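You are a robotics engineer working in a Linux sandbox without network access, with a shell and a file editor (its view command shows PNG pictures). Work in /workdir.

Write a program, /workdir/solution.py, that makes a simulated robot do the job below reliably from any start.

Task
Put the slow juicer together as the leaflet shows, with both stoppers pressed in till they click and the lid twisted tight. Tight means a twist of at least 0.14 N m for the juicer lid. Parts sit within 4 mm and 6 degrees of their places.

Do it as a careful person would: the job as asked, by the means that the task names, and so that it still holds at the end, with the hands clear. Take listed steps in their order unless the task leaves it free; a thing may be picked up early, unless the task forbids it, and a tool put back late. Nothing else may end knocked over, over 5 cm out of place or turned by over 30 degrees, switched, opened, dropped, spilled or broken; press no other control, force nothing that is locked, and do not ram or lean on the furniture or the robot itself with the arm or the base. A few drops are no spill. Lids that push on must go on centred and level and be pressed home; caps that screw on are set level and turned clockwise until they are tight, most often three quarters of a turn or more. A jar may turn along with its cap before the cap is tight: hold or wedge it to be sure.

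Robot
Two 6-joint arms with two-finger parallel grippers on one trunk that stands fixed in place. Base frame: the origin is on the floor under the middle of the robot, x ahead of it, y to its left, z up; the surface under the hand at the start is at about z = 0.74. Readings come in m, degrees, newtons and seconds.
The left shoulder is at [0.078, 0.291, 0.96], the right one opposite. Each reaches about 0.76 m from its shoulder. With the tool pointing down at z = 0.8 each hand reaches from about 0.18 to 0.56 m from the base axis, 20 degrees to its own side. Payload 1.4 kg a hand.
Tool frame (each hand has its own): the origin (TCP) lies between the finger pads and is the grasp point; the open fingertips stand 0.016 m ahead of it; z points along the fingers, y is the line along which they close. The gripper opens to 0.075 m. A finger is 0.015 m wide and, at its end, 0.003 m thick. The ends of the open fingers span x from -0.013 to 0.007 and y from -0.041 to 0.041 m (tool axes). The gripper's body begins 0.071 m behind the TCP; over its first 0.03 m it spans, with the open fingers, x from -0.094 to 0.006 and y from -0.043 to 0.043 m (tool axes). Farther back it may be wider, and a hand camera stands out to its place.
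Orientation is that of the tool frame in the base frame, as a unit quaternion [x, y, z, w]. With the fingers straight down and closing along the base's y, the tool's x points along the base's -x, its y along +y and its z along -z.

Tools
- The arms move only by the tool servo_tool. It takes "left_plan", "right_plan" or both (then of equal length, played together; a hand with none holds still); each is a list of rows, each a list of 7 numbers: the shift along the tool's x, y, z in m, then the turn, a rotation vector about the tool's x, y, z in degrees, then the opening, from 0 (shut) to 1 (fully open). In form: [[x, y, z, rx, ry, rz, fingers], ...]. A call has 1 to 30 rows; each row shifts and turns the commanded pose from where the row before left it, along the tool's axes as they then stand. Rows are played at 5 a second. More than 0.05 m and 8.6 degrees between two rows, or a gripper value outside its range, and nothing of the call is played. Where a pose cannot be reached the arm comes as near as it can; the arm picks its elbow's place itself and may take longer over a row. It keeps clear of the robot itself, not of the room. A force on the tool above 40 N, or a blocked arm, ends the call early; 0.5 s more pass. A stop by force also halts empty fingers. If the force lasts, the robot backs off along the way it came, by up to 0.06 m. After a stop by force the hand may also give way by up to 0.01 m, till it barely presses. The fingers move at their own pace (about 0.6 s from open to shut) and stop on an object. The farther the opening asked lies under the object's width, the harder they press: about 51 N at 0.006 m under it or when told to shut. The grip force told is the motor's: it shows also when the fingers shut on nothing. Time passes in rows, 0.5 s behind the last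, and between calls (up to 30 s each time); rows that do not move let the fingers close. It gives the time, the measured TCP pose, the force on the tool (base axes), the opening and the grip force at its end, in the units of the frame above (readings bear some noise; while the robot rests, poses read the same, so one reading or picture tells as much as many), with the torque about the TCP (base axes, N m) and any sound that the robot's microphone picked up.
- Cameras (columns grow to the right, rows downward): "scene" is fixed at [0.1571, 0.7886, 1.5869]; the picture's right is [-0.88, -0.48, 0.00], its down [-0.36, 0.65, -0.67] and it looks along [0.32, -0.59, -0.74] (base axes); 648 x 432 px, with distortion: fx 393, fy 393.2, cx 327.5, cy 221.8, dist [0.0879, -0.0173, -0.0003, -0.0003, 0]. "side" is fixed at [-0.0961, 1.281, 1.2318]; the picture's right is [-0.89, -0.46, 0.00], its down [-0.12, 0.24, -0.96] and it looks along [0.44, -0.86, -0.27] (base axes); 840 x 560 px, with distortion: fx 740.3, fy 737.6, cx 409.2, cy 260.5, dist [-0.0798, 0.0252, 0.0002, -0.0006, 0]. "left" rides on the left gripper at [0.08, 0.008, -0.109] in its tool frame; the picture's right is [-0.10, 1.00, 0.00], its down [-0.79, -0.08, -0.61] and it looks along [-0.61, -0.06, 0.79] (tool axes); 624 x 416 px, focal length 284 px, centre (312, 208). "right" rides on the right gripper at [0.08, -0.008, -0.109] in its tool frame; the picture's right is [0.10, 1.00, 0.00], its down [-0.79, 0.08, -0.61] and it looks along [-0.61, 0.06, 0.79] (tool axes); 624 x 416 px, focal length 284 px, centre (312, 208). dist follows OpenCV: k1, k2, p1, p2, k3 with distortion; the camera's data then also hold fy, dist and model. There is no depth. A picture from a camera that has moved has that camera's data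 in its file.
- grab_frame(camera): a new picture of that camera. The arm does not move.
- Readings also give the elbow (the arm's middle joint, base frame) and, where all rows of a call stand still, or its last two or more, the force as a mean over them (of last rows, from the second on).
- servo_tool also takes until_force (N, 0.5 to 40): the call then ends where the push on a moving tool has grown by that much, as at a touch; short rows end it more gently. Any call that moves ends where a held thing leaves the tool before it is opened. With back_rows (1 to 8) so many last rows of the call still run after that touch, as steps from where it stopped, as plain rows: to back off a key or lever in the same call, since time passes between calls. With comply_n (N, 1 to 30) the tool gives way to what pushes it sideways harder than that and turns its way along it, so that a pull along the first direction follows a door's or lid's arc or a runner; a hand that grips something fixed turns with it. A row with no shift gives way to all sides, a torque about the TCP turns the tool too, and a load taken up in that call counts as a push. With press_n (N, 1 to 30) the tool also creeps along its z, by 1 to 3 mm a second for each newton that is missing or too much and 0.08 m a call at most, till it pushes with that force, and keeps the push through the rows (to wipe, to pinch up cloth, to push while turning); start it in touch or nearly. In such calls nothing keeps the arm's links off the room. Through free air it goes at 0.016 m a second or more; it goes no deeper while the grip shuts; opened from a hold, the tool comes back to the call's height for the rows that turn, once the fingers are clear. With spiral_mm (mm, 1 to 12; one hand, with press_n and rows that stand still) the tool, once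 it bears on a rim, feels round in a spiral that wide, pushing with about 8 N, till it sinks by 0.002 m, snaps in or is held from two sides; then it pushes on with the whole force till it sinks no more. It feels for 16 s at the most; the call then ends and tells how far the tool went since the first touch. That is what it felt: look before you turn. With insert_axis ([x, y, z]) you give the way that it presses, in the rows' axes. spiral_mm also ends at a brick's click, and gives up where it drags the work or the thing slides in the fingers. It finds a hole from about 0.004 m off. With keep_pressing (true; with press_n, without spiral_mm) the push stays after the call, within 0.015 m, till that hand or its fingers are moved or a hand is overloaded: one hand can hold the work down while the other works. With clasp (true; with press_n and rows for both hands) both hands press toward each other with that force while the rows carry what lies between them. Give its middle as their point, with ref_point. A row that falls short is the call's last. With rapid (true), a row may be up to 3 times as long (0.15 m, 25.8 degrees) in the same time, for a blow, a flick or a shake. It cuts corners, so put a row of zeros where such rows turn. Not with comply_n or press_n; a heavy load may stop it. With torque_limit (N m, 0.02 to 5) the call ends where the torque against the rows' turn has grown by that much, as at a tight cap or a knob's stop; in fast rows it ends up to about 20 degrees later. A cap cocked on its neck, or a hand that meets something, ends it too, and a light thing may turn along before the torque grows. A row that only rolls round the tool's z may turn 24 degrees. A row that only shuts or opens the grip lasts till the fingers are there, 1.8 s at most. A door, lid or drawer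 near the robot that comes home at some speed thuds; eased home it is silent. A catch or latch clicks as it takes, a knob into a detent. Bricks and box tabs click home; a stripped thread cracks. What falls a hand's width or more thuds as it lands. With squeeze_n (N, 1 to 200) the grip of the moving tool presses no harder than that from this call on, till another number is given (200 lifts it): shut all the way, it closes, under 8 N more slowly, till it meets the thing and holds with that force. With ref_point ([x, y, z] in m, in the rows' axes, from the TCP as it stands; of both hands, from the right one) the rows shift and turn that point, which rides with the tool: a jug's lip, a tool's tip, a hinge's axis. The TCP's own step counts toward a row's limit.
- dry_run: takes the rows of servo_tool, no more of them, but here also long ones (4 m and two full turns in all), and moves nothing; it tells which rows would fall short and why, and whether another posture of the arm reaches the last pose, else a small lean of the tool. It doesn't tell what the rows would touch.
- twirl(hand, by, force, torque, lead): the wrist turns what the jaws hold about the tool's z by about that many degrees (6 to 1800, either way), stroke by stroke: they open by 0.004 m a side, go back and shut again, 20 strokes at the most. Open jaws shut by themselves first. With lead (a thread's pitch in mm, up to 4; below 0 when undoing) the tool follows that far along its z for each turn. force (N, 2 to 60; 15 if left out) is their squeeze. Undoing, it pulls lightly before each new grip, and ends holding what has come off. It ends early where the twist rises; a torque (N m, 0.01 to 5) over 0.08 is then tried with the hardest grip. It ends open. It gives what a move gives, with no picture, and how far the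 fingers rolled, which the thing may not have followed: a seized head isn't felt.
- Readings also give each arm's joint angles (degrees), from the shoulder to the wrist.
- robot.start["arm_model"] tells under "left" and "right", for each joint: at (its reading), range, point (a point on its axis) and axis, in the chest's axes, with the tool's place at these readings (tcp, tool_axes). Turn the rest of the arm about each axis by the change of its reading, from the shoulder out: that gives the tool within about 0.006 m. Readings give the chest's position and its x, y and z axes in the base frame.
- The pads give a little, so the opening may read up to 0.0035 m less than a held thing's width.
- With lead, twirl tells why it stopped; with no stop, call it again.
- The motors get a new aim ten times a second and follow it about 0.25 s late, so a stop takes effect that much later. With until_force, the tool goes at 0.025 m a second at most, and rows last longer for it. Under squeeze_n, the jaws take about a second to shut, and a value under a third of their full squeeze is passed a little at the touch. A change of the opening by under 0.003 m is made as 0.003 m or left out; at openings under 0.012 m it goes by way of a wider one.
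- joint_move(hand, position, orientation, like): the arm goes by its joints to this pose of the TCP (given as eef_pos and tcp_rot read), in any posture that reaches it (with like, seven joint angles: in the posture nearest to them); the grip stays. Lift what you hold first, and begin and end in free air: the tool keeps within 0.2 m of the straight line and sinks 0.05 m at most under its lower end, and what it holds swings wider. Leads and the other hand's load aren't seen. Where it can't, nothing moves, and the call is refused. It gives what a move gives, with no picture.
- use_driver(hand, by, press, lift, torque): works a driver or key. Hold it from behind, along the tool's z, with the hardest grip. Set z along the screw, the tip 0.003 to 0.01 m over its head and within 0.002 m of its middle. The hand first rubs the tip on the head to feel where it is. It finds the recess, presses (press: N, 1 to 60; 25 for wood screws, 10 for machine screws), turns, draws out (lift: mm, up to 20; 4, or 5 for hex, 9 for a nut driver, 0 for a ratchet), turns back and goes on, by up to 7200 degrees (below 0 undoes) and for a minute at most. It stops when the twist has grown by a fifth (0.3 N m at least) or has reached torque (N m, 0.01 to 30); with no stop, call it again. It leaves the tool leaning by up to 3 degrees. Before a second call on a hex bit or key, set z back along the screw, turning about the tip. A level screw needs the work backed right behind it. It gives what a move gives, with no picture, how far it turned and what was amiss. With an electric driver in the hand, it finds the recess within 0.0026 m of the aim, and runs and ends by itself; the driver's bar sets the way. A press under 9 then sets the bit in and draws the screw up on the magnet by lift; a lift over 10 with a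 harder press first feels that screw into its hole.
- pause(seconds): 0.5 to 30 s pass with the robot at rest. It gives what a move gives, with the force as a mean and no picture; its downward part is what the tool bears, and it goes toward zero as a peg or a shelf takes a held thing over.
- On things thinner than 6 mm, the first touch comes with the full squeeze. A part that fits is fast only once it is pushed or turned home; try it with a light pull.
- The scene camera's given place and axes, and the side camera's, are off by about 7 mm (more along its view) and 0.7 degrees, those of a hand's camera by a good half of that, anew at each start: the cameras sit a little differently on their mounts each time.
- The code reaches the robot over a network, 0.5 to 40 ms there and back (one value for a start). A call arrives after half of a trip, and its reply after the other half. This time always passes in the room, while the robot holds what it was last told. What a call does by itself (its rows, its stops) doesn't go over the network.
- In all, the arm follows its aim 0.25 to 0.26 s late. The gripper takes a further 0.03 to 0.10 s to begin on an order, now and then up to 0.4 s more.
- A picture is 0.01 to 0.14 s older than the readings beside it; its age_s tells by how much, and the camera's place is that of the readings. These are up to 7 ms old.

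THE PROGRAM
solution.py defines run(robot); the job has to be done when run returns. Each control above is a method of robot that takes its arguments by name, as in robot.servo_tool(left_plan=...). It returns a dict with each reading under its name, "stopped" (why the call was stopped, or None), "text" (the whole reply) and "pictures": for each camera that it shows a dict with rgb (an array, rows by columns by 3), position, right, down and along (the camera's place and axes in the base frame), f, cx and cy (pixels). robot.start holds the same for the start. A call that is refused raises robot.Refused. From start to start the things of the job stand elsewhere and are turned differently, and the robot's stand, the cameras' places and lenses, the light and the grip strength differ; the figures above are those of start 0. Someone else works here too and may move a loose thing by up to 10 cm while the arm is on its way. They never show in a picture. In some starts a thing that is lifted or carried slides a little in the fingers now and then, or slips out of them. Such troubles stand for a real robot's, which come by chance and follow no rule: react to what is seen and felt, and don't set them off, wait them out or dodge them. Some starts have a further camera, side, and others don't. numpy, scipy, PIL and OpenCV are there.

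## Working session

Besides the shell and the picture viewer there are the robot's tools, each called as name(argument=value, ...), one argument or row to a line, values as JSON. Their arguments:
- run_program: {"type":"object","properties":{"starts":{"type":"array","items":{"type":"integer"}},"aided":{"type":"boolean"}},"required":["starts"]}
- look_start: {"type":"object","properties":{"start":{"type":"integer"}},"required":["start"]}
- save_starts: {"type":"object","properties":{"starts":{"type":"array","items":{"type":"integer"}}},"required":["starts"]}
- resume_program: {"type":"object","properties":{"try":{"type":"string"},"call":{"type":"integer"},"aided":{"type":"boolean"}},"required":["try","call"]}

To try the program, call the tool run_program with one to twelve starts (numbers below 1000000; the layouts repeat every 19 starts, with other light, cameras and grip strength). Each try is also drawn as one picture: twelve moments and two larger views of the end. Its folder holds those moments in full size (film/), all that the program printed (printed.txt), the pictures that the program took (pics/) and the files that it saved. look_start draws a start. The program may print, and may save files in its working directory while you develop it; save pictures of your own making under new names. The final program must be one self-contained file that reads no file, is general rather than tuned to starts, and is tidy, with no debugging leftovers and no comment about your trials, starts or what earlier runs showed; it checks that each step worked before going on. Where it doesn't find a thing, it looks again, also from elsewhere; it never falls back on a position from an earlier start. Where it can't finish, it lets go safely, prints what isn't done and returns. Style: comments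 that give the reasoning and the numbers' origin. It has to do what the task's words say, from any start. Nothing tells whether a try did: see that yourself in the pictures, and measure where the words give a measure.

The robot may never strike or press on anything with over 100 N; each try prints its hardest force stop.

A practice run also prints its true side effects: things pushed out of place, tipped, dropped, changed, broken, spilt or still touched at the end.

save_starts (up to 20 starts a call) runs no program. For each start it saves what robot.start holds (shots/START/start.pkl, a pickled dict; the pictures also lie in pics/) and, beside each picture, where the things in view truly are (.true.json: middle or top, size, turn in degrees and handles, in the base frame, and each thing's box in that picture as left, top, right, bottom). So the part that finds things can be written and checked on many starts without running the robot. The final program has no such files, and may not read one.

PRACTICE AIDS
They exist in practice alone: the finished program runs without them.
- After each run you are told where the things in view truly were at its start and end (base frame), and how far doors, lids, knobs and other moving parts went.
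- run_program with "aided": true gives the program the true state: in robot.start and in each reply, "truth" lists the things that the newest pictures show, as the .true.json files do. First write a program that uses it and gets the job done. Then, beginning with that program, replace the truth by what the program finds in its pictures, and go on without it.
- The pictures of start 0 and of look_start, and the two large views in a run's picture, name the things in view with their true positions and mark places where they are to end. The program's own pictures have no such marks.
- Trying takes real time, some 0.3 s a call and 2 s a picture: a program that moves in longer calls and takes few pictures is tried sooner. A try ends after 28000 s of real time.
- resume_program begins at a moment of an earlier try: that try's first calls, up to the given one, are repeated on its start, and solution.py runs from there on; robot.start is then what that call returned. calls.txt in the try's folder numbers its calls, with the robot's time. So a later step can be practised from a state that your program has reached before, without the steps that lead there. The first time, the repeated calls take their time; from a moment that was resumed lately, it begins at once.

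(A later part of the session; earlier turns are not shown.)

run_program(
  starts=[19,20,21,22,23,24,25,26,27,28],
  aided=true,
)

```text
start 19: the program ran to its end; ended at 41 s after 30 calls; force stops 0; side effects: none; picture: runs/017_start19/film.png
truly, at the start (base frame, m): juicer base middle [0.589, 0.145, 0.818], turned -80.0 degrees; juice cup middle [0.389, -0.37, 0.783], turned 37.0 degrees; pulp cup middle [0.348, 0.374, 0.783], turned 19.0 degrees; cup sieve middle [0.416, 0.01, 0.752], turned -77.0 degrees; juicer bowl middle [0.642, 0.453, 0.769], turned -129.0 degrees; shaft seal middle [0.369, -0.072, 0.744], turned -175.0 degrees; wiper cage middle [0.454, 0.376, 0.773], turned -88.0 degrees; juicing screen middle [0.441, 0.55, 0.779], turned 132.0 degrees; auger middle [0.385, 0.232, 0.784], turned -171.0 degrees; hopper middle [0.531, -0.33, 0.762], turned -109.0 degrees; pusher middle [0.494, -0.144, 0.788], turned 0.0 degrees; spout stopper middle [0.431, 0.075, 0.75], turned -13.0 degrees; spout stopper middle [0.328, 0.063, 0.75], turned -126.0 degrees; juicer lid middle [0.62, -0.164, 0.792], turned -167.0 degrees
truly, at the end (base frame, m): juicer base middle [0.589, 0.145, 0.818], turned -80.0 degrees; juice cup middle [0.389, -0.37, 0.783], turned 37.0 degrees; pulp cup middle [0.348, 0.374, 0.783], turned 19.0 degrees; cup sieve middle [0.416, 0.01, 0.752], turned -77.0 degrees; juicer bowl middle [0.642, 0.453, 0.769], turned -129.0 degrees; shaft seal middle [0.369, -0.072, 0.744], turned -175.0 degrees; wiper cage middle [0.454, 0.376, 0.773], turned -88.0 degrees; juicing screen middle [0.441, 0.55, 0.779], turned 132.0 degrees; auger middle [0.385, 0.232, 0.784], turned -171.0 degrees; hopper middle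 [0.531, -0.33, 0.762], turned -109.0 degrees; pusher middle [0.494, -0.144, 0.788], turned 0.0 degrees; spout stopper middle [0.431, 0.075, 0.75], turned -13.0 degrees; spout stopper middle [0.328, 0.063, 0.75], turned -126.0 degrees; juicer lid middle [0.62, -0.164, 0.792], turned -167.0 degrees
calls 30 pics 14 real 30 cpu 1

start 20: the program ran to its end; ended at 43 s after 30 calls; force stops 0; side effects: none; picture: runs/017_start20/film.png
truly, at the start (base frame, m): juicer base middle [0.55, 0.101, 0.818], turned 5.0 degrees; juice cup middle [0.422, -0.285, 0.783], turned -109.0 degrees; pulp cup middle [0.383, 0.235, 0.783], turned 15.0 degrees; cup sieve middle [0.35, 0.155, 0.752], turned -90.0 degrees; juicer bowl middle [0.602, 0.351, 0.769], turned -140.0 degrees; shaft seal middle [0.329, -0.094, 0.744], turned -48.0 degrees; wiper cage middle [0.406, 0.432, 0.773], turned -82.0 degrees; juicing screen middle [0.414, 0.619, 0.779], turned 107.0 degrees; auger middle [0.42, -0.039, 0.784], turned -65.0 degrees; hopper middle [0.631, -0.296, 0.762], turned 136.0 degrees; pusher middle [0.418, -0.127, 0.788], turned -78.0 degrees; spout stopper middle [0.351, 0.094, 0.75], turned -50.0 degrees; spout stopper middle [0.336, -0.148, 0.75], turned 129.0 degrees; juicer lid middle [0.622, -0.065, 0.792], turned -91.0 degrees
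truly, at the end (base frame, m): juicer base middle [0.55, 0.101, 0.818], turned 5.0 degrees; juice cup middle [0.422, -0.285, 0.783], turned -109.0 degrees; pulp cup middle [0.383, 0.235, 0.783], turned 15.0 degrees; cup sieve middle [0.35, 0.155, 0.752], turned -90.0 degrees; juicer bowl middle [0.602, 0.351, 0.769], turned -140.0 degrees; shaft seal middle [0.329, -0.094, 0.744], turned -48.0 degrees; wiper cage middle [0.406, 0.432, 0.773], turned -82.0 degrees; juicing screen middle [0.414, 0.619, 0.779], turned 107.0 degrees; auger middle [0.42, -0.039, 0.784], turned -65.0 degrees; hopper middle [0.631, -0.296, 0.762], turned 136.0 degrees; pusher middle [0.418, -0.127, 0.788], turned -78.0 degrees; spout stopper middle [0.351, 0.094, 0.75], turned -50.0 degrees; spout stopper middle [0.336, -0.148, 0.75], turned 129.0 degrees; juicer lid middle [0.622, -0.065, 0.792], turned -91.0 degrees
calls 30 pics 14 real 31 cpu 1

start 21: the program ran to its end; ended at 43 s after 30 calls; force stops 0; side effects: none; picture: runs/017_start21/film.png
truly, at the start (base frame, m): juicer base middle [0.427, -0.013, 0.818], turned 178.0 degrees; juice cup middle [0.338, -0.319, 0.783], turned -7.0 degrees; pulp cup middle [0.233, 0.068, 0.783], turned -161.0 degrees; cup sieve middle [0.394, -0.155, 0.752], turned 126.0 degrees; juicer bowl middle [0.57, 0.186, 0.769], turned 164.0 degrees; shaft seal middle [0.232, -0.115, 0.744], turned 64.0 degrees; wiper cage middle [0.371, 0.178, 0.773], turned -109.0 degrees; juicing screen middle [0.257, 0.319, 0.779], turned 79.0 degrees; auger middle [0.222, -0.224, 0.784], turned -154.0 degrees; hopper middle [0.415, -0.494, 0.762], turned 29.0 degrees; pusher middle [0.529, -0.512, 0.788], turned 108.0 degrees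; spout stopper middle [0.289, -0.456, 0.75], turned 8.0 degrees; spout stopper middle [0.24, -0.374, 0.75], turned 159.0 degrees; juicer lid middle [0.456, -0.285, 0.792], turned -169.0 degrees; juicer leaflet middle [0.71, -0.307, 0.873], turned -91.0 degrees
truly, at the end (base frame, m): juicer base middle [0.427, -0.013, 0.818], turned 178.0 degrees; juice cup middle [0.338, -0.319, 0.783], turned -7.0 degrees; pulp cup middle [0.233, 0.068, 0.783], turned -161.0 degrees; cup sieve middle [0.394, -0.155, 0.752], turned 126.0 degrees; juicer bowl middle [0.57, 0.186, 0.769], turned 164.0 degrees; shaft seal middle [0.232, -0.115, 0.744], turned 64.0 degrees; wiper cage middle [0.371, 0.178, 0.773], turned -109.0 degrees; juicing screen middle [0.257, 0.319, 0.779], turned 79.0 degrees; auger middle [0.222, -0.224, 0.784], turned -154.0 degrees; hopper middle [0.415, -0.494, 0.762], turned 29.0 degrees; pusher middle [0.529, -0.512, 0.788], turned 108.0 degrees; spout stopper middle [0.289, -0.456, 0.75], turned 8.0 degrees; spout stopper middle [0.24, -0.374, 0.75], turned 159.0 degrees; juicer lid middle [0.456, -0.285, 0.792], turned -169.0 degrees
calls 30 pics 14 real 32 cpu 1

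start 22: the program ran to its end; ended at 42 s after 30 calls; force stops 0; side effects: none; picture: runs/017_start22/film.png
truly, at the start (base frame, m): juicer base middle [0.591, 0.053, 0.818], turned 81.0 degrees; juice cup middle [0.537, -0.389, 0.783], turned 9.0 degrees; pulp cup middle [0.364, 0.409, 0.783], turned 143.0 degrees; cup sieve middle [0.365, 0.072, 0.752], turned 155.0 degrees; juicer bowl middle [0.635, 0.39, 0.769], turned 83.0 degrees; shaft seal middle [0.396, 0.172, 0.744], turned 93.0 degrees; wiper cage middle [0.472, 0.267, 0.773], turned 1.0 degrees; juicing screen middle [0.488, 0.419, 0.779], turned -59.0 degrees; auger middle [0.411, -0.051, 0.784], turned -10.0 degrees; hopper middle [0.674, -0.428, 0.762], turned 18.0 degrees; pusher middle [0.482, -0.238, 0.788], turned -87.0 degrees; spout stopper middle [0.457, 0.132, 0.75], turned 123.0 degrees; spout stopper middle [0.37, -0.132, 0.75], turned 34.0 degrees; juicer lid middle [0.655, -0.26, 0.792], turned 88.0 degrees
truly, at the end (base frame, m): juicer base middle [0.591, 0.053, 0.818], turned 81.0 degrees; juice cup middle [0.537, -0.389, 0.783], turned 9.0 degrees; pulp cup middle [0.364, 0.409, 0.783], turned 143.0 degrees; cup sieve middle [0.365, 0.072, 0.752], turned 155.0 degrees; juicer bowl middle [0.635, 0.39, 0.769], turned 83.0 degrees; shaft seal middle [0.396, 0.172, 0.744], turned 93.0 degrees; wiper cage middle [0.472, 0.267, 0.773], turned 1.0 degrees; juicing screen middle [0.488, 0.419, 0.779], turned -59.0 degrees; auger middle [0.411, -0.051, 0.784], turned -10.0 degrees; hopper middle [0.674, -0.428, 0.762], turned 18.0 degrees; pusher middle [0.482, -0.238, 0.788], turned -87.0 degrees; spout stopper middle [0.457, 0.132, 0.75], turned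 123.0 degrees; spout stopper middle [0.37, -0.132, 0.75], turned 34.0 degrees; juicer lid middle [0.655, -0.26, 0.792], turned 88.0 degrees
calls 30 pics 14 real 30 cpu 1

start 23: the program ran to its end; ended at 43 s after 30 calls; force stops 0; side effects: none; picture: runs/017_start23/film.png
truly, at the start (base frame, m): juicer base middle [0.497, 0.002, 0.818], turned -98.0 degrees; juice cup middle [0.268, -0.164, 0.783], turned -89.0 degrees; pulp cup middle [0.318, 0.107, 0.783], turned 165.0 degrees; cup sieve middle [0.341, -0.293, 0.752], turned -97.0 degrees; juicer bowl middle [0.554, 0.313, 0.769], turned -12.0 degrees; shaft seal middle [0.315, -0.086, 0.744], turned 168.0 degrees; wiper cage middle [0.353, 0.253, 0.773], turned -81.0 degrees; juicing screen middle [0.342, 0.417, 0.779], turned 113.0 degrees; auger middle [0.495, -0.375, 0.784], turned -95.0 degrees; hopper middle [0.27, -0.387, 0.762], turned -87.0 degrees; pusher middle [0.289, -0.016, 0.788], turned 177.0 degrees; spout stopper middle [0.371, -0.071, 0.75], turned 48.0 degrees; spout stopper middle [0.367, -0.119, 0.75], turned -19.0 degrees; juicer lid middle [0.512, -0.252, 0.792], turned 100.0 degrees
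truly, at the end (base frame, m): juicer base middle [0.497, 0.002, 0.818], turned -98.0 degrees; juice cup middle [0.268, -0.164, 0.783], turned -89.0 degrees; pulp cup middle [0.318, 0.107, 0.783], turned 165.0 degrees; cup sieve middle [0.341, -0.293, 0.752], turned -97.0 degrees; juicer bowl middle [0.554, 0.313, 0.769], turned -12.0 degrees; shaft seal middle [0.315, -0.086, 0.744], turned 168.0 degrees; wiper cage middle [0.353, 0.253, 0.773], turned -81.0 degrees; juicing screen middle [0.342, 0.417, 0.779], turned 113.0 degrees; auger middle [0.495, -0.375, 0.784], turned -95.0 degrees; hopper middle [0.27, -0.387, 0.762], turned -87.0 degrees; pusher middle [0.289, -0.016, 0.788], turned 177.0 degrees; spout stopper middle [0.371, -0.071, 0.75], turned 48.0 degrees; spout stopper middle [0.367, -0.119, 0.75], turned -19.0 degrees; juicer lid middle [0.512, -0.252, 0.792], turned 100.0 degrees
calls 30 pics 14 real 32 cpu 1

start 24: the program ran to its end; ended at 42 s after 30 calls; force stops 0; side effects: none; picture: runs/017_start24/film.png
truly, at the start (base frame, m): juicer base middle [0.49, 0.11, 0.818], turned 1.0 degrees; juice cup middle [0.311, -0.396, 0.783], turned 150.0 degrees; pulp cup middle [0.204, 0.214, 0.783], turned -94.0 degrees; cup sieve middle [0.27, 0.073, 0.752], turned -157.0 degrees; juicer bowl middle [0.554, 0.325, 0.769], turned 171.0 degrees; shaft seal middle [0.2, -0.026, 0.744], turned 122.0 degrees; wiper cage middle [0.304, 0.252, 0.773], turned -89.0 degrees; juicing screen middle [0.243, 0.396, 0.779], turned -152.0 degrees; auger middle [0.274, -0.27, 0.784], turned 81.0 degrees; hopper middle [0.512, -0.36, 0.762], turned -1.0 degrees; pusher middle [0.53, -0.256, 0.788], turned 153.0 degrees; spout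 stopper middle [0.314, 0.161, 0.75], turned -65.0 degrees; spout stopper middle [0.401, 0.002, 0.75], turned 139.0 degrees; juicer lid middle [0.453, -0.114, 0.792], turned -4.0 degrees
truly, at the end (base frame, m): juicer base middle [0.49, 0.11, 0.818], turned 1.0 degrees; juice cup middle [0.311, -0.396, 0.783], turned 150.0 degrees; pulp cup middle [0.204, 0.214, 0.783], turned -94.0 degrees; cup sieve middle [0.27, 0.073, 0.752], turned -157.0 degrees; juicer bowl middle [0.554, 0.325, 0.769], turned 171.0 degrees; shaft seal middle [0.2, -0.026, 0.744], turned 122.0 degrees; wiper cage middle [0.304, 0.252, 0.773], turned -89.0 degrees; juicing screen middle [0.243, 0.396, 0.779], turned -152.0 degrees; auger middle [0.274, -0.27, 0.784], turned 81.0 degrees; hopper middle [0.512, -0.36, 0.762], turned -1.0 degrees; pusher middle [0.53, -0.256, 0.788], turned 153.0 degrees; spout stopper middle [0.314, 0.161, 0.75], turned -65.0 degrees; spout stopper middle [0.401, 0.002, 0.75], turned 139.0 degrees; juicer lid middle [0.453, -0.114, 0.792], turned -4.0 degrees
calls 30 pics 14 real 30 cpu 1

start 25: the program ran to its end; ended at 43 s after 30 calls; force stops 0; side effects: none; picture: runs/017_start25/film.png
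truly, at the start (base frame, m): juicer base middle [0.576, 0.033, 0.818], turned -91.0 degrees; juice cup middle [0.443, -0.534, 0.783], turned -170.0 degrees; pulp cup middle [0.36, 0.111, 0.783], turned -91.0 degrees; cup sieve middle [0.315, -0.059, 0.752], turned -167.0 degrees; juicer bowl middle [0.642, 0.364, 0.769], turned 32.0 degrees; shaft seal middle [0.324, 0.234, 0.744], turned 161.0 degrees; wiper cage middle [0.421, 0.222, 0.773], turned -91.0 degrees; juicing screen middle [0.385, 0.356, 0.779], turned -26.0 degrees; auger middle [0.43, -0.047, 0.784], turned -174.0 degrees; hopper middle [0.658, -0.494, 0.762], turned -163.0 degrees; pusher middle [0.348, -0.333, 0.788], turned -80.0 degrees; spout stopper middle [0.394, 0.045, 0.75], turned 42.0 degrees; spout stopper middle [0.407, -0.367, 0.75], turned -1.0 degrees; juicer lid middle [0.563, -0.188, 0.792], turned -93.0 degrees
truly, at the end (base frame, m): juicer base middle [0.576, 0.033, 0.818], turned -91.0 degrees; juice cup middle [0.443, -0.534, 0.783], turned -170.0 degrees; pulp cup middle [0.36, 0.111, 0.783], turned -91.0 degrees; cup sieve middle [0.315, -0.059, 0.752], turned -167.0 degrees; juicer bowl middle [0.642, 0.364, 0.769], turned 32.0 degrees; shaft seal middle [0.324, 0.234, 0.744], turned 161.0 degrees; wiper cage middle [0.421, 0.222, 0.773], turned -91.0 degrees; juicing screen middle [0.385, 0.356, 0.779], turned -26.0 degrees; auger middle [0.43, -0.047, 0.784], turned -174.0 degrees; hopper middle [0.658, -0.494, 0.762], turned -163.0 degrees; pusher middle [0.348, -0.333, 0.788], turned -80.0 degrees; spout stopper middle [0.394, 0.045, 0.75], turned 42.0 degrees; spout stopper middle [0.407, -0.367, 0.75], turned -1.0 degrees; juicer lid middle [0.563, -0.188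, 0.792], turned -93.0 degrees
calls 30 pics 14 real 31 cpu 1

start 26: the program ran to its end; ended at 42 s after 30 calls; force stops 0; side effects: none; picture: runs/017_start26/film.png
truly, at the start (base frame, m): juicer base middle [0.555, 0.076, 0.818], turned -99.0 degrees; juice cup middle [0.385, -0.375, 0.783], turned -148.0 degrees; pulp cup middle [0.379, 0.2, 0.783], turned 104.0 degrees; cup sieve middle [0.389, 0.096, 0.752], turned 16.0 degrees; juicer bowl middle [0.597, 0.425, 0.769], turned -113.0 degrees; shaft seal middle [0.431, 0.009, 0.744], turned 71.0 degrees; wiper cage middle [0.363, 0.328, 0.773], turned -107.0 degrees; juicing screen middle [0.372, 0.502, 0.779], turned -151.0 degrees; auger middle [0.409, -0.091, 0.784], turned 83.0 degrees; hopper middle [0.592, -0.372, 0.762], turned -36.0 degrees; pusher middle [0.445, -0.255, 0.788], turned -8.0 degrees; spout stopper middle [0.316, 0.024, 0.75], turned -146.0 degrees; spout stopper middle [0.301, 0.12, 0.75], turned -37.0 degrees; juicer lid middle [0.599, -0.185, 0.792], turned -78.0 degrees
truly, at the end (base frame, m): juicer base middle [0.555, 0.076, 0.818], turned -99.0 degrees; juice cup middle [0.385, -0.375, 0.783], turned -148.0 degrees; pulp cup middle [0.379, 0.2, 0.783], turned 104.0 degrees; cup sieve middle [0.389, 0.096, 0.752], turned 16.0 degrees; juicer bowl middle [0.597, 0.425, 0.769], turned -113.0 degrees; shaft seal middle [0.431, 0.009, 0.744], turned 71.0 degrees; wiper cage middle [0.363, 0.328, 0.773], turned -107.0 degrees; juicing screen middle [0.372, 0.502, 0.779], turned -151.0 degrees; auger middle [0.409, -0.091, 0.784], turned 83.0 degrees; hopper middle [0.592, -0.372, 0.762], turned -36.0 degrees; pusher middle [0.445, -0.255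, 0.788], turned -8.0 degrees; spout stopper middle [0.316, 0.024, 0.75], turned -146.0 degrees; spout stopper middle [0.301, 0.12, 0.75], turned -37.0 degrees; juicer lid middle [0.599, -0.185, 0.792], turned -78.0 degrees
calls 30 pics 14 real 31 cpu 1

start 27: the program ran to its end; ended at 41 s after 30 calls; force stops 0; side effects: none; picture: runs/017_start27/film.png
truly, at the start (base frame, m): juicer base middle [0.456, 0.019, 0.818], turned -65.0 degrees; juice cup middle [0.344, -0.51, 0.783], turned 75.0 degrees; pulp cup middle [0.259, 0.089, 0.783], turned -17.0 degrees; cup sieve middle [0.255, -0.06, 0.752], turned -23.0 degrees; juicer bowl middle [0.59, 0.328, 0.769], turned -89.0 degrees; shaft seal middle [0.216, 0.021, 0.744], turned 12.0 degrees; wiper cage middle [0.252, 0.265, 0.773], turned 131.0 degrees; juicing screen middle [0.421, 0.32, 0.779], turned 70.0 degrees; auger middle [0.394, -0.393, 0.784], turned -71.0 degrees; hopper middle [0.521, -0.418, 0.762], turned -48.0 degrees; pusher middle [0.249, -0.227, 0.788], turned -7.0 degrees; spout stopper middle [0.184, -0.056, 0.75], turned -20.0 degrees; spout stopper middle [0.225, -0.409, 0.75], turned -111.0 degrees; juicer lid middle [0.414, -0.248, 0.792], turned 77.0 degrees
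truly, at the end (base frame, m): juicer base middle [0.456, 0.019, 0.818], turned -65.0 degrees; juice cup middle [0.344, -0.51, 0.783], turned 75.0 degrees; pulp cup middle [0.259, 0.089, 0.783], turned -17.0 degrees; cup sieve middle [0.255, -0.06, 0.752], turned -23.0 degrees; juicer bowl middle [0.59, 0.328, 0.769], turned -89.0 degrees; shaft seal middle [0.216, 0.021, 0.744], turned 12.0 degrees; wiper cage middle [0.252, 0.265, 0.773], turned 131.0 degrees; juicing screen middle [0.421, 0.32, 0.779], turned 70.0 degrees; auger middle [0.394, -0.393, 0.784], turned -71.0 degrees; hopper middle [0.521, -0.418, 0.762], turned -48.0 degrees; pusher middle [0.249, -0.227, 0.788], turned -7.0 degrees; spout stopper middle [0.184, -0.056, 0.75], turned -20.0 degrees; spout stopper middle [0.225, -0.409, 0.75], turned -111.0 degrees; juicer lid middle [0.414, -0.248, 0.792], turned 77.0 degrees
calls 30 pics 14 real 30 cpu 1

start 28: the program ran to its end; ended at 42 s after 30 calls; force stops 0; side effects: none; picture: runs/017_start28/film.png
truly, at the start (base frame, m): juicer base middle [0.57, -0.01, 0.818], turned -90.0 degrees; juice cup middle [0.56, -0.396, 0.783], turned -105.0 degrees; pulp cup middle [0.751, 0.002, 0.783], turned 51.0 degrees; cup sieve middle [0.416, 0.004, 0.752], turned 71.0 degrees; juicer bowl middle [0.739, 0.33, 0.769], turned 42.0 degrees; shaft seal middle [0.402, -0.34, 0.744], turned -1.0 degrees; wiper cage middle [0.429, 0.241, 0.773], turned -107.0 degrees; juicing screen middle [0.451, 0.371, 0.779], turned -80.0 degrees; auger middle [0.418, -0.12, 0.784], turned 9.0 degrees; hopper middle [0.414, -0.235, 0.762], turned -35.0 degrees; pusher middle [0.369, -0.404, 0.788], turned 49.0 degrees; spout stopper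 middle [0.454, -0.407, 0.75], turned 59.0 degrees; spout stopper middle [0.539, -0.256, 0.75], turned -150.0 degrees; juicer lid middle [0.656, -0.27, 0.792], turned -6.0 degrees
truly, at the end (base frame, m): juicer base middle [0.57, -0.01, 0.818], turned -90.0 degrees; juice cup middle [0.56, -0.396, 0.783], turned -105.0 degrees; pulp cup middle [0.751, 0.002, 0.783], turned 51.0 degrees; cup sieve middle [0.416, 0.004, 0.752], turned 71.0 degrees; juicer bowl middle [0.739, 0.33, 0.769], turned 42.0 degrees; shaft seal middle [0.402, -0.34, 0.744], turned -1.0 degrees; wiper cage middle [0.429, 0.241, 0.773], turned -107.0 degrees; juicing screen middle [0.451, 0.371, 0.779], turned -80.0 degrees; auger middle [0.418, -0.12, 0.784], turned 9.0 degrees; hopper middle [0.414, -0.235, 0.762], turned -35.0 degrees; pusher middle [0.369, -0.404, 0.788], turned 49.0 degrees; spout stopper middle [0.454, -0.407, 0.75], turned 59.0 degrees; spout stopper middle [0.539, -0.256, 0.75], turned -150.0 degrees; juicer lid middle [0.656, -0.27, 0.792], turned -6.0 degrees
calls 30 pics 14 real 29 cpu 1
```

```bash
cd /workdir; wc -l src/*.py dev/*.py; cat src/a_math.py src/b_shapes.py
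```

```text
    93 src/a_math.py
   224 src/b_shapes.py
   152 src/c_arm.py
   219 src/d_vision.py
   160 src/e_world.py
   161 src/f_hand.py
    94 src/g_plan.py
    17 dev/aid.py
    17 dev/build.py
    60 dev/cal1.py
    64 dev/cal2.py
    17 dev/cal3.py
    10 dev/cal4.py
    53 dev/cal5.py
    68 dev/cal6.py
    25 dev/exp1.py
    51 dev/exp2.py
    26 dev/exp3.py
    52 dev/exp4.py
    22 dev/exp5.py
    60 dev/exp6.py
    32 dev/exp7.py
    41 dev/kin.py
    11 dev/pics.py
    48 dev/rec.py
    13 dev/run6.py
    23 dev/run7.py
     9 dev/run8.py
    63 dev/shapes0.py
    17 dev/t1.py
    24 dev/t2.py
    22 dev/t3.py
    18 dev/t4.py
    28 dev/t5.py
    10 dev/t6.py
     8 dev/view.py
   184 dev/vis0.py
  2196 total
"""Puts the slow juicer together in the leaflet's order."""
from collections import namedtuple
from functools import cached_property, lru_cache

import cv2
import numpy as np
from numpy.linalg import inv, norm
from scipy.sparse.csgraph import dijkstra
from scipy.spatial.distance import cdist
from scipy.spatial.transform import Rotation

MM = 0.001
DEG = np.pi / 180
TABLE = 0.74  # height of the table top, from the task
X, Y, Z = 0, 1, 2


class Trouble(Exception):
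    """A step didn't come out as it should."""


# ---------------------------------------------------------------------------
# Poses are 4 x 4 matrices. All helpers also take stacks of them.
# ---------------------------------------------------------------------------

def shift(x=0.0, y=0.0, z=0.0):
    offset = np.stack(np.broadcast_arrays(x, y, z), -1)
    pose = np.zeros(offset.shape[:-1] + (4, 4)) + np.eye(4)
    pose[..., :3, 3] = offset
    return pose


def turn(axis, angle):
    pose = np.zeros(np.shape(angle) + (4, 4)) + np.eye(4)
    i, j = (axis + 1) % 3, (axis + 2) % 3
    pose[..., i, i] = pose[..., j, j] = np.cos(angle)
    pose[..., j, i], pose[..., i, j] = np.sin(angle), -np.sin(angle)
    return pose


def frame(axes, origin):
    pose = shift(*origin)
    pose[:3, :3] = Rotation.from_matrix(axes).as_matrix()
    return pose


def nudge(step):
    """The pose for six numbers: a shift and a rotation vector."""
    pose = shift(*np.moveaxis(step[..., :3], -1, 0))
    pose[..., :3, :3] = Rotation.from_rotvec(np.array(step[..., 3:])).as_matrix()
    return pose


def step_between(a, b):
    """The six numbers that lead from pose a to pose b, in a's axes."""
    pose = inv(a) @ b
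    return np.concatenate([pose[..., :3, 3], Rotation.from_matrix(pose[..., :3, :3]).as_rotvec()], -1)


def between(a, b, shares):
    return a @ nudge(np.multiply.outer(shares, step_between(a, b)))


def apply(pose, points):
    moved = np.asarray(points) @ np.swapaxes(pose[..., :3, :3], -1, -2)
    return moved + (pose[..., :3, 3] if np.ndim(points) == 1 else pose[..., None, :3, 3])


def unit(v):
    return v / np.maximum(norm(v, axis=-1, keepdims=True), 1e-12)


def wrap(angle, period=2 * np.pi):
    return (angle + period / 2) % period - period / 2


def yaw_of(pose):
    return np.arctan2(pose[1, 0] - pose[0, 1], pose[0, 0] + pose[1, 1])


def lean_of(pose):
    return np.arccos(np.clip(pose[2, 2], -1, 1))


def spread(across, up, lean, yaw):
    """Standard deviations of a pose, given in mm and degrees."""
    return np.array([across * MM, across * MM, up * MM, lean * DEG, lean * DEG, yaw * DEG])


def tool_at(x, y, z, heading, tilt):
    """A tool pose with the fingers closing level, tilted from straight down toward the heading."""
    return shift(x, y, z) @ turn(Z, heading) @ turn(Y, np.pi - tilt)


# ---------------------------------------------------------------------------
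# Shapes. They serve to predict edges in a picture and to keep clear of things.
# ---------------------------------------------------------------------------

# Brightness and two colour differences, so that a coloured edge stands out from a shadow's.
OPPONENT = np.array([[1 / 3, 1 / 3, 1 / 3], [0.7, -0.7, 0], [0.35, 0.35, -0.7]])
# The paints as the cameras show them (red, green, blue) where the table reads 0.5.
GREY, BLACK, RED, ORANGE, GREEN, WHITE, BROWN, MESH, STEEL, CLEAR = range(10)
PAINT = np.array([(.5, .5, .5), (.2, .2, .2), (.58, .14, .14), (.85, .5, .14), (.22, .55, .24),
                  (.82, .82, .79), (.42, .25, .14), (.42, .43, .45), (.4, .4, .4), (.5, .53, .52)]) @ OPPONENT.T


class Shape:
    """Turned surfaces and boxes, given in mm from the middle of the thing's foot."""
    CELL = 0.5 * MM
    FAR = 0.08  # distances are worked out up to this far

    def __init__(self):
        self.cones, self.boxes, self.notches, self.fields = [], [], [], {}
        self.radius = self.height = 0.0

    def lathe(self, paint, *profile, x=0, sharp=True):
        """Turns a line of (radius, height) points about an upright axis. Only sharp ones give edges."""
        points = np.array(profile) * MM
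        self.cones += [(x * MM, *a, *b, paint, sharp) for a, b in zip(points, points[1:])]
        self.radius = max(self.radius, abs(x) * MM + points[:, 0].max())
        self.height = max(self.height, points[:, 1].max())
        return self

    def box(self, paint, *spans):
        corners = np.sort(np.transpose(spans), 0) * MM
        self.boxes.append((corners, paint))
        self.radius = max(self.radius, norm(abs(corners[:, :2]).max(0)))
        self.height = max(self.height, corners[1, 2])
        return self

    def notch(self, *spans):
        self.notches.append(np.sort(np.transpose(spans), 0) * MM)
        return self

    def in_notch(self, points):
        inside = np.zeros(len(points), bool)
        for low, high in self.notches:
            inside |= np.all((points > low) & (points < high), -1)
        return inside

    def ball(self):
        return np.array([0, 0, self.height / 2]), np.hypot(self.radius, self.height / 2)

    @cached_property
    def skin(self):
        """Points about a centimetre apart on all turned surfaces and box edges."""
        points = [self.outline(np.array([1.0, 0, 0]), 0.01)[0]]
        for x, r0, z0, r1, z1, _, _ in self.cones:
            for r, z in np.linspace((r0, z0), (r1, z1), int(abs(z1 - z0) / 0.015) + 2)[1:-1]:
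                angle = np.arange(0, 2 * np.pi, 0.012 / r)
                points.append(np.c_[x + r * np.cos(angle), r * np.sin(angle), np.full(len(angle), z)])
        return np.vstack(points)

    @cached_property
    def corners(self):
        bounds = np.array([self.skin.min(0), self.skin.max(0)])
        return np.array([bounds[pick, range(3)] for pick in np.ndindex(2, 2, 2)])

    def cast(self, eye, rays):
        """Depth, paint, upward share of the normal and face number of each ray's first opaque hit."""
        hits = np.tile([np.inf, GREY, 0, -1], (len(rays), 1))

        def take(depth, valid, paint, upward, face):
            i = np.flatnonzero(valid & (depth > 0) & (depth < hits[:, 0]))
            if self.notches:
                i = i[~self.in_notch(eye + rays[i] * depth[i, None])]
            for column, value in enumerate((depth, paint, upward, face)):
                hits[i, column] = value[i] if np.ndim(value) else value

        dx, dy, dz = rays.T
        with np.errstate(all="ignore"):
            for face, (x, r0, z0, r1, z1, paint, _) in enumerate(self.cones):
                ex, ey = eye[0] - x, eye[1]
                if paint == CLEAR:
                    continue
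                if z0 == z1:
                    t = (z0 - eye[2]) / dz
                    r = np.hypot(ex + t * dx, ey + t * dy)
                    take(t, (r - r0) * (r - r1) <= 0, paint, np.sign(eye[2] - z0), face)
                    continue
                slope = (r1 - r0) / (z1 - z0)
                r_eye, dr = r0 + slope * (eye[2] - z0), slope * dz
                a, b = dx * dx + dy * dy - dr * dr, ex * dx + ey * dy - r_eye * dr
                root = np.sqrt(b * b - a * (ex * ex + ey * ey - r_eye * r_eye))
                for sign in (-1, 1):
                    t = (sign * root - b) / a
                    z = eye[2] + t * dz
                    take(t, (z - z0) * (z - z1) <= 0, paint, sign * slope / np.hypot(1, slope), face)
            for k, (corners, paint) in enumerate(self.boxes):
                t = (corners[:, None] - eye) / rays
                enter, axis = t.min(0).max(1), t.min(0).argmax(1)
                take(enter, enter < t.max(0).min(1), paint, -np.sign(dz) * (axis == Z), 100 + 3 * k + axis)
        return hits

    def outline(self, eye, spacing):
        """Points, tangents and paints along all rims, box edges and the sides as seen from the eye."""
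        pieces, rims = [], {}

        def line(a, b, paint):
            n = int(np.ceil(norm(b - a) / spacing))
            points = a + np.outer((np.arange(n) + 0.5) / n, b - a)
            pieces.append(np.c_[points, np.tile([*unit(b - a), paint], (n, 1))])

        for x, r0, z0, r1, z1, paint, sharp in self.cones:
            if not sharp:
                continue
            rims.setdefault((x, r0, z0), paint)
            rims.setdefault((x, r1, z1), paint)
            if z0 != z1:
                cosine = (r0 + (r1 - r0) / (z1 - z0) * (eye[2] - z0)) / np.hypot(eye[0] - x, eye[1])
                for sign in (-1, 1) if abs(cosine) < 0.95 else ():
                    angle = np.arctan2(eye[1], eye[0] - x) + sign * np.arccos(cosine)
                    out = np.array([np.cos(angle), np.sin(angle), 0])
                    line([x, 0, z0] + r0 * out, [x, 0, z1] + r1 * out, paint)
        for (x, r, z), paint in rims.items():
            angle = np.linspace(0, 2 * np.pi, int(np.ceil(2 * np.pi * r / spacing)), endpoint=False)
            c, s, one = np.cos(angle), np.sin(angle), np.ones_like(angle)
            pieces.append(np.c_[x + r * c, r * s, z * one, -s, c, 0 * one, paint * one])
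        for corners, paint in self.boxes:
            for pick in np.ndindex(2, 2, 2):
                for axis in np.flatnonzero(np.array(pick) == 0):
                    start = corners[pick, range(3)]
                    line(start, np.where(np.arange(3) == axis, corners[1], start), paint)
        table = np.vstack(pieces)
        table = table[~self.in_notch(table[:, :3])]
        return table[:, :3], table[:, 3:6], table[:, 6].astype(int)

    def distance(self, points):
        """How far the points are from the surface; turned surfaces are looked up by radius and height."""
        if self.cones and not self.fields:
            size = ((np.array([self.height + 2 * self.FAR, self.radius + self.FAR])) / self.CELL).astype(int)
            for axis in {cone[0] for cone in self.cones}:
                drawing = np.ones(size, np.uint8)
                for _, *ends, _, _ in (cone for cone in self.cones if cone[0] == axis):
                    cells = np.round((np.reshape(ends, (2, 2)) + [0, self.FAR]) / self.CELL).astype(int)
                    cv2.line(drawing, *map(tuple, cells.tolist()), 0)
                self.fields[axis] = cv2.distanceTransform(drawing, cv2.DIST_L2, 5) * self.CELL
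        nearest = np.full(len(points), self.FAR)
        for axis, field in self.fields.items():
            row = np.clip((points[:, 2] + self.FAR) / self.CELL + 0.5, 0, field.shape[0] - 1)
            column = np.minimum(np.hypot(points[:, 0] - axis, points[:, 1]) / self.CELL + 0.5, field.shape[1] - 1)
            nearest = np.minimum(nearest, field[row.astype(int), column.astype(int)])
        for (low, high), _ in self.boxes:
            nearest = np.minimum(nearest, norm(points - np.clip(points, low, high), axis=1))
        return nearest


def make_shapes():
    """The parts' sizes, from fitting these very shapes to close pictures of them from all sides."""
    def cup(paint):
        return (Shape().lathe(paint, (25, 0), (28.35, 85), (25.3, 85))
                .lathe(paint, (25.3, 85), (22.5, 3), (0, 3), sharp=False))

    # On base and bowl, -x is the pulp side with the wide spout and +x the juice side.
    base = (Shape().box(BLACK, (-134, 134), (-68.8, 68.8), (0, 9.9))
            .lathe(RED, (59.7, 9.9), (59.7, 116.2))
            .lathe(BLACK, (59.7, 116.2), (59.7, 131.9), (55.5, 131.9), (55.5, 125), (6.9, 125))
            .lathe(STEEL, (6.9, 125), (6.9, 135.2), (5.2, 135.2), (5.2, 157), (0, 157)))
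    bowl = Shape().lathe(CLEAR, (54, 0), (54, 58), (51.2, 58)).lathe(CLEAR, (51.2, 3), (9, 3), sharp=False)
    cage = (Shape().lathe(WHITE, (49.3, 53), (49.3, 66), (45.3, 66), (45.3, 53), (49.3, 53))
            .lathe(WHITE, (49.4, 0), (49.4, 7.8), (44.3, 7.8), (44.3, 0)))
    for side, spout in ((-1, 16.7), (1, 11.6)):
        base.lathe(BLACK, (31.4, 9.9), (31.4, 15.9), (27.4, 15.9), (27.4, 9.9), x=98.6 * side)
        base.notch((40 * side, 70 * side), (-spout - 2.5, spout + 2.5), (125.3, 140))
        bowl.box(BLACK, (53 * side, 99.4 * side), (-spout, spout), (0, 18.9))
        bowl.lathe(BLACK, (11.9, 18.9), (11.9, 27.3), (8.1, 27.3), (8.1, 18.9), x=79.9 * side)
        cage.box(WHITE, (45.2 * side, 48.3 * side), (-3.9, 3.9), (7.8, 53))
        cage.box(ORANGE, (-3.9, 3.9), (45.2 * side, 48.3 * side), (7.8, 53))
    return {
        "base": base, "bowl": bowl, "cage": cage, "pulp cup": cup(BLACK), "juice cup": cup(CLEAR),
        "sieve": (Shape().lathe(MESH, (18.3, 0), (20.6, 13.8))
                  .lathe(GREEN, (20.6, 13.8), (28.8, 13.8), (28.8, 25), (25.2, 25), (20.5, 13.9))
                  .lathe(MESH, (20.5, 13.9), (17.3, 1), (0, 1), sharp=False)),
        "seal": Shape().lathe(ORANGE, (13.9, 0), (13.9, 7.6), (7.7, 7.6), (7.7, 0)),
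        "screen": (Shape().lathe(BLACK, (29.4, 0), (29.4, 5)).lathe(MESH, (29.4, 5), (42.9, 63.9))
                   .lathe(BLACK, (42.9, 63.9), (43, 78), (39.3, 78))
                   .lathe(BLACK, (39.3, 78), (39.3, 63.9), (27.4, 5), (16, 5), sharp=False)),
        "auger": (Shape().lathe(BROWN, (20.8, 0), (20.8, 5))
                  .lathe(BROWN, (20.8, 5), (29, 45), (27, 54), (8.8, 68), sharp=False)
                  .lathe(BROWN, (8.8, 68), (8.8, 86), (7, 88), (0, 88))),
        "stopper": Shape().lathe(ORANGE, (7, 0), (7, 6.3), (11.7, 6.3), (11.7, 18.3), (10.6, 20), (0, 20)),
        "lid": (Shape().lathe(BLACK, (58, 0), (58, 12.7), (54.1, 12.7), (54.1, 0))
                .lathe(CLEAR, (50.7, 12.7), (50.7, 39.7), (21.2, 57.8), (21.2, 105), (18, 105))),
        "hopper": (Shape().lathe(RED, (25, 0), (25, 15.4), (42.3, 33.3), (42.3, 44), (38.6, 44))
                   .lathe(RED, (38.6, 44), (38.6, 35), (19, 15.4), (19, 0), sharp=False)),
        "pusher": Shape().lathe(BLACK, (16.6, 0), (16.6, 52), (21.9, 52), (21.9, 55.5), (11.8, 55.5),
                                (11.8, 91.2), (8.9, 96), (0, 96)),
        # The robot's own slab and mast, measured in the room cameras' pictures, from table height.
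        "stand": (Shape().box(BLACK, (-85, 155), (-435, 435), (58, 130))
                  .box(BLACK, (-85, -15), (-35, 35), (130, 900))),
    }


SHAPES = make_shapes()


# One step of the leaflet, in mm. The part ends on a support, at (x, z) in that one's axes. On its way down it has
# to be over everything at "over" and centred at "entry" above that seat. A grip is (radius of the wall that it
# pinches, or 0 to go across the part; width between the pads; height of the fingertips' lowest point).
Step = namedtuple("Step", "support x z over entry grips squeeze")
CUP_GRIPS = [(0, 56.5, 63), (26.8, 3, 70)]
STEPS = {
    "pulp cup": Step("base", -98.6, 12, 4, 4, CUP_GRIPS, 20),
    "juice cup": Step("base", 98.6, 12, 4, 4, CUP_GRIPS, 20),
    "sieve": Step("juice cup", 0, 71.2, 14, 14, [(0, 57.6, 15)], 20),
    "bowl": Step("base", 0, 125, 32, 32, [(52.6, 3, 39)], 40),
    "seal": Step("base", 0, 129, 55, 29, [(0, 27.8, 1.5)], 3),
    "cage": Step("bowl", 0, 4, 55, 55, [(47.3, 4, 56.5)], 30),
    "screen": Step("bowl", 0, 4, 66, 29, [(41.1, 3.7, 67.5)], 30),
    "auger": Step("base", 0, 137, 70, 21, [(0, 17.6, 71)], 40),
    "pulp stopper": Step("bowl", -79.9, 21.3, 6.3, 6.3, [(0, 23.4, 8.5)], 40),
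    "juice stopper": Step("bowl", 79.9, 21.3, 6.3, 6.3, [(0, 23.4, 8.5)], 40),
    "lid": Step("bowl", 0, 50, 50, 20, [(0, 42.4, 78)], 30),
    "hopper": Step("lid", 0, 90, 15, 15, [(40.4, 3.7, 34.5)], 30),
    "pusher": Step("hopper", 0, -34, 78, 49, [(0, 23.6, 76)], 30),
}
```

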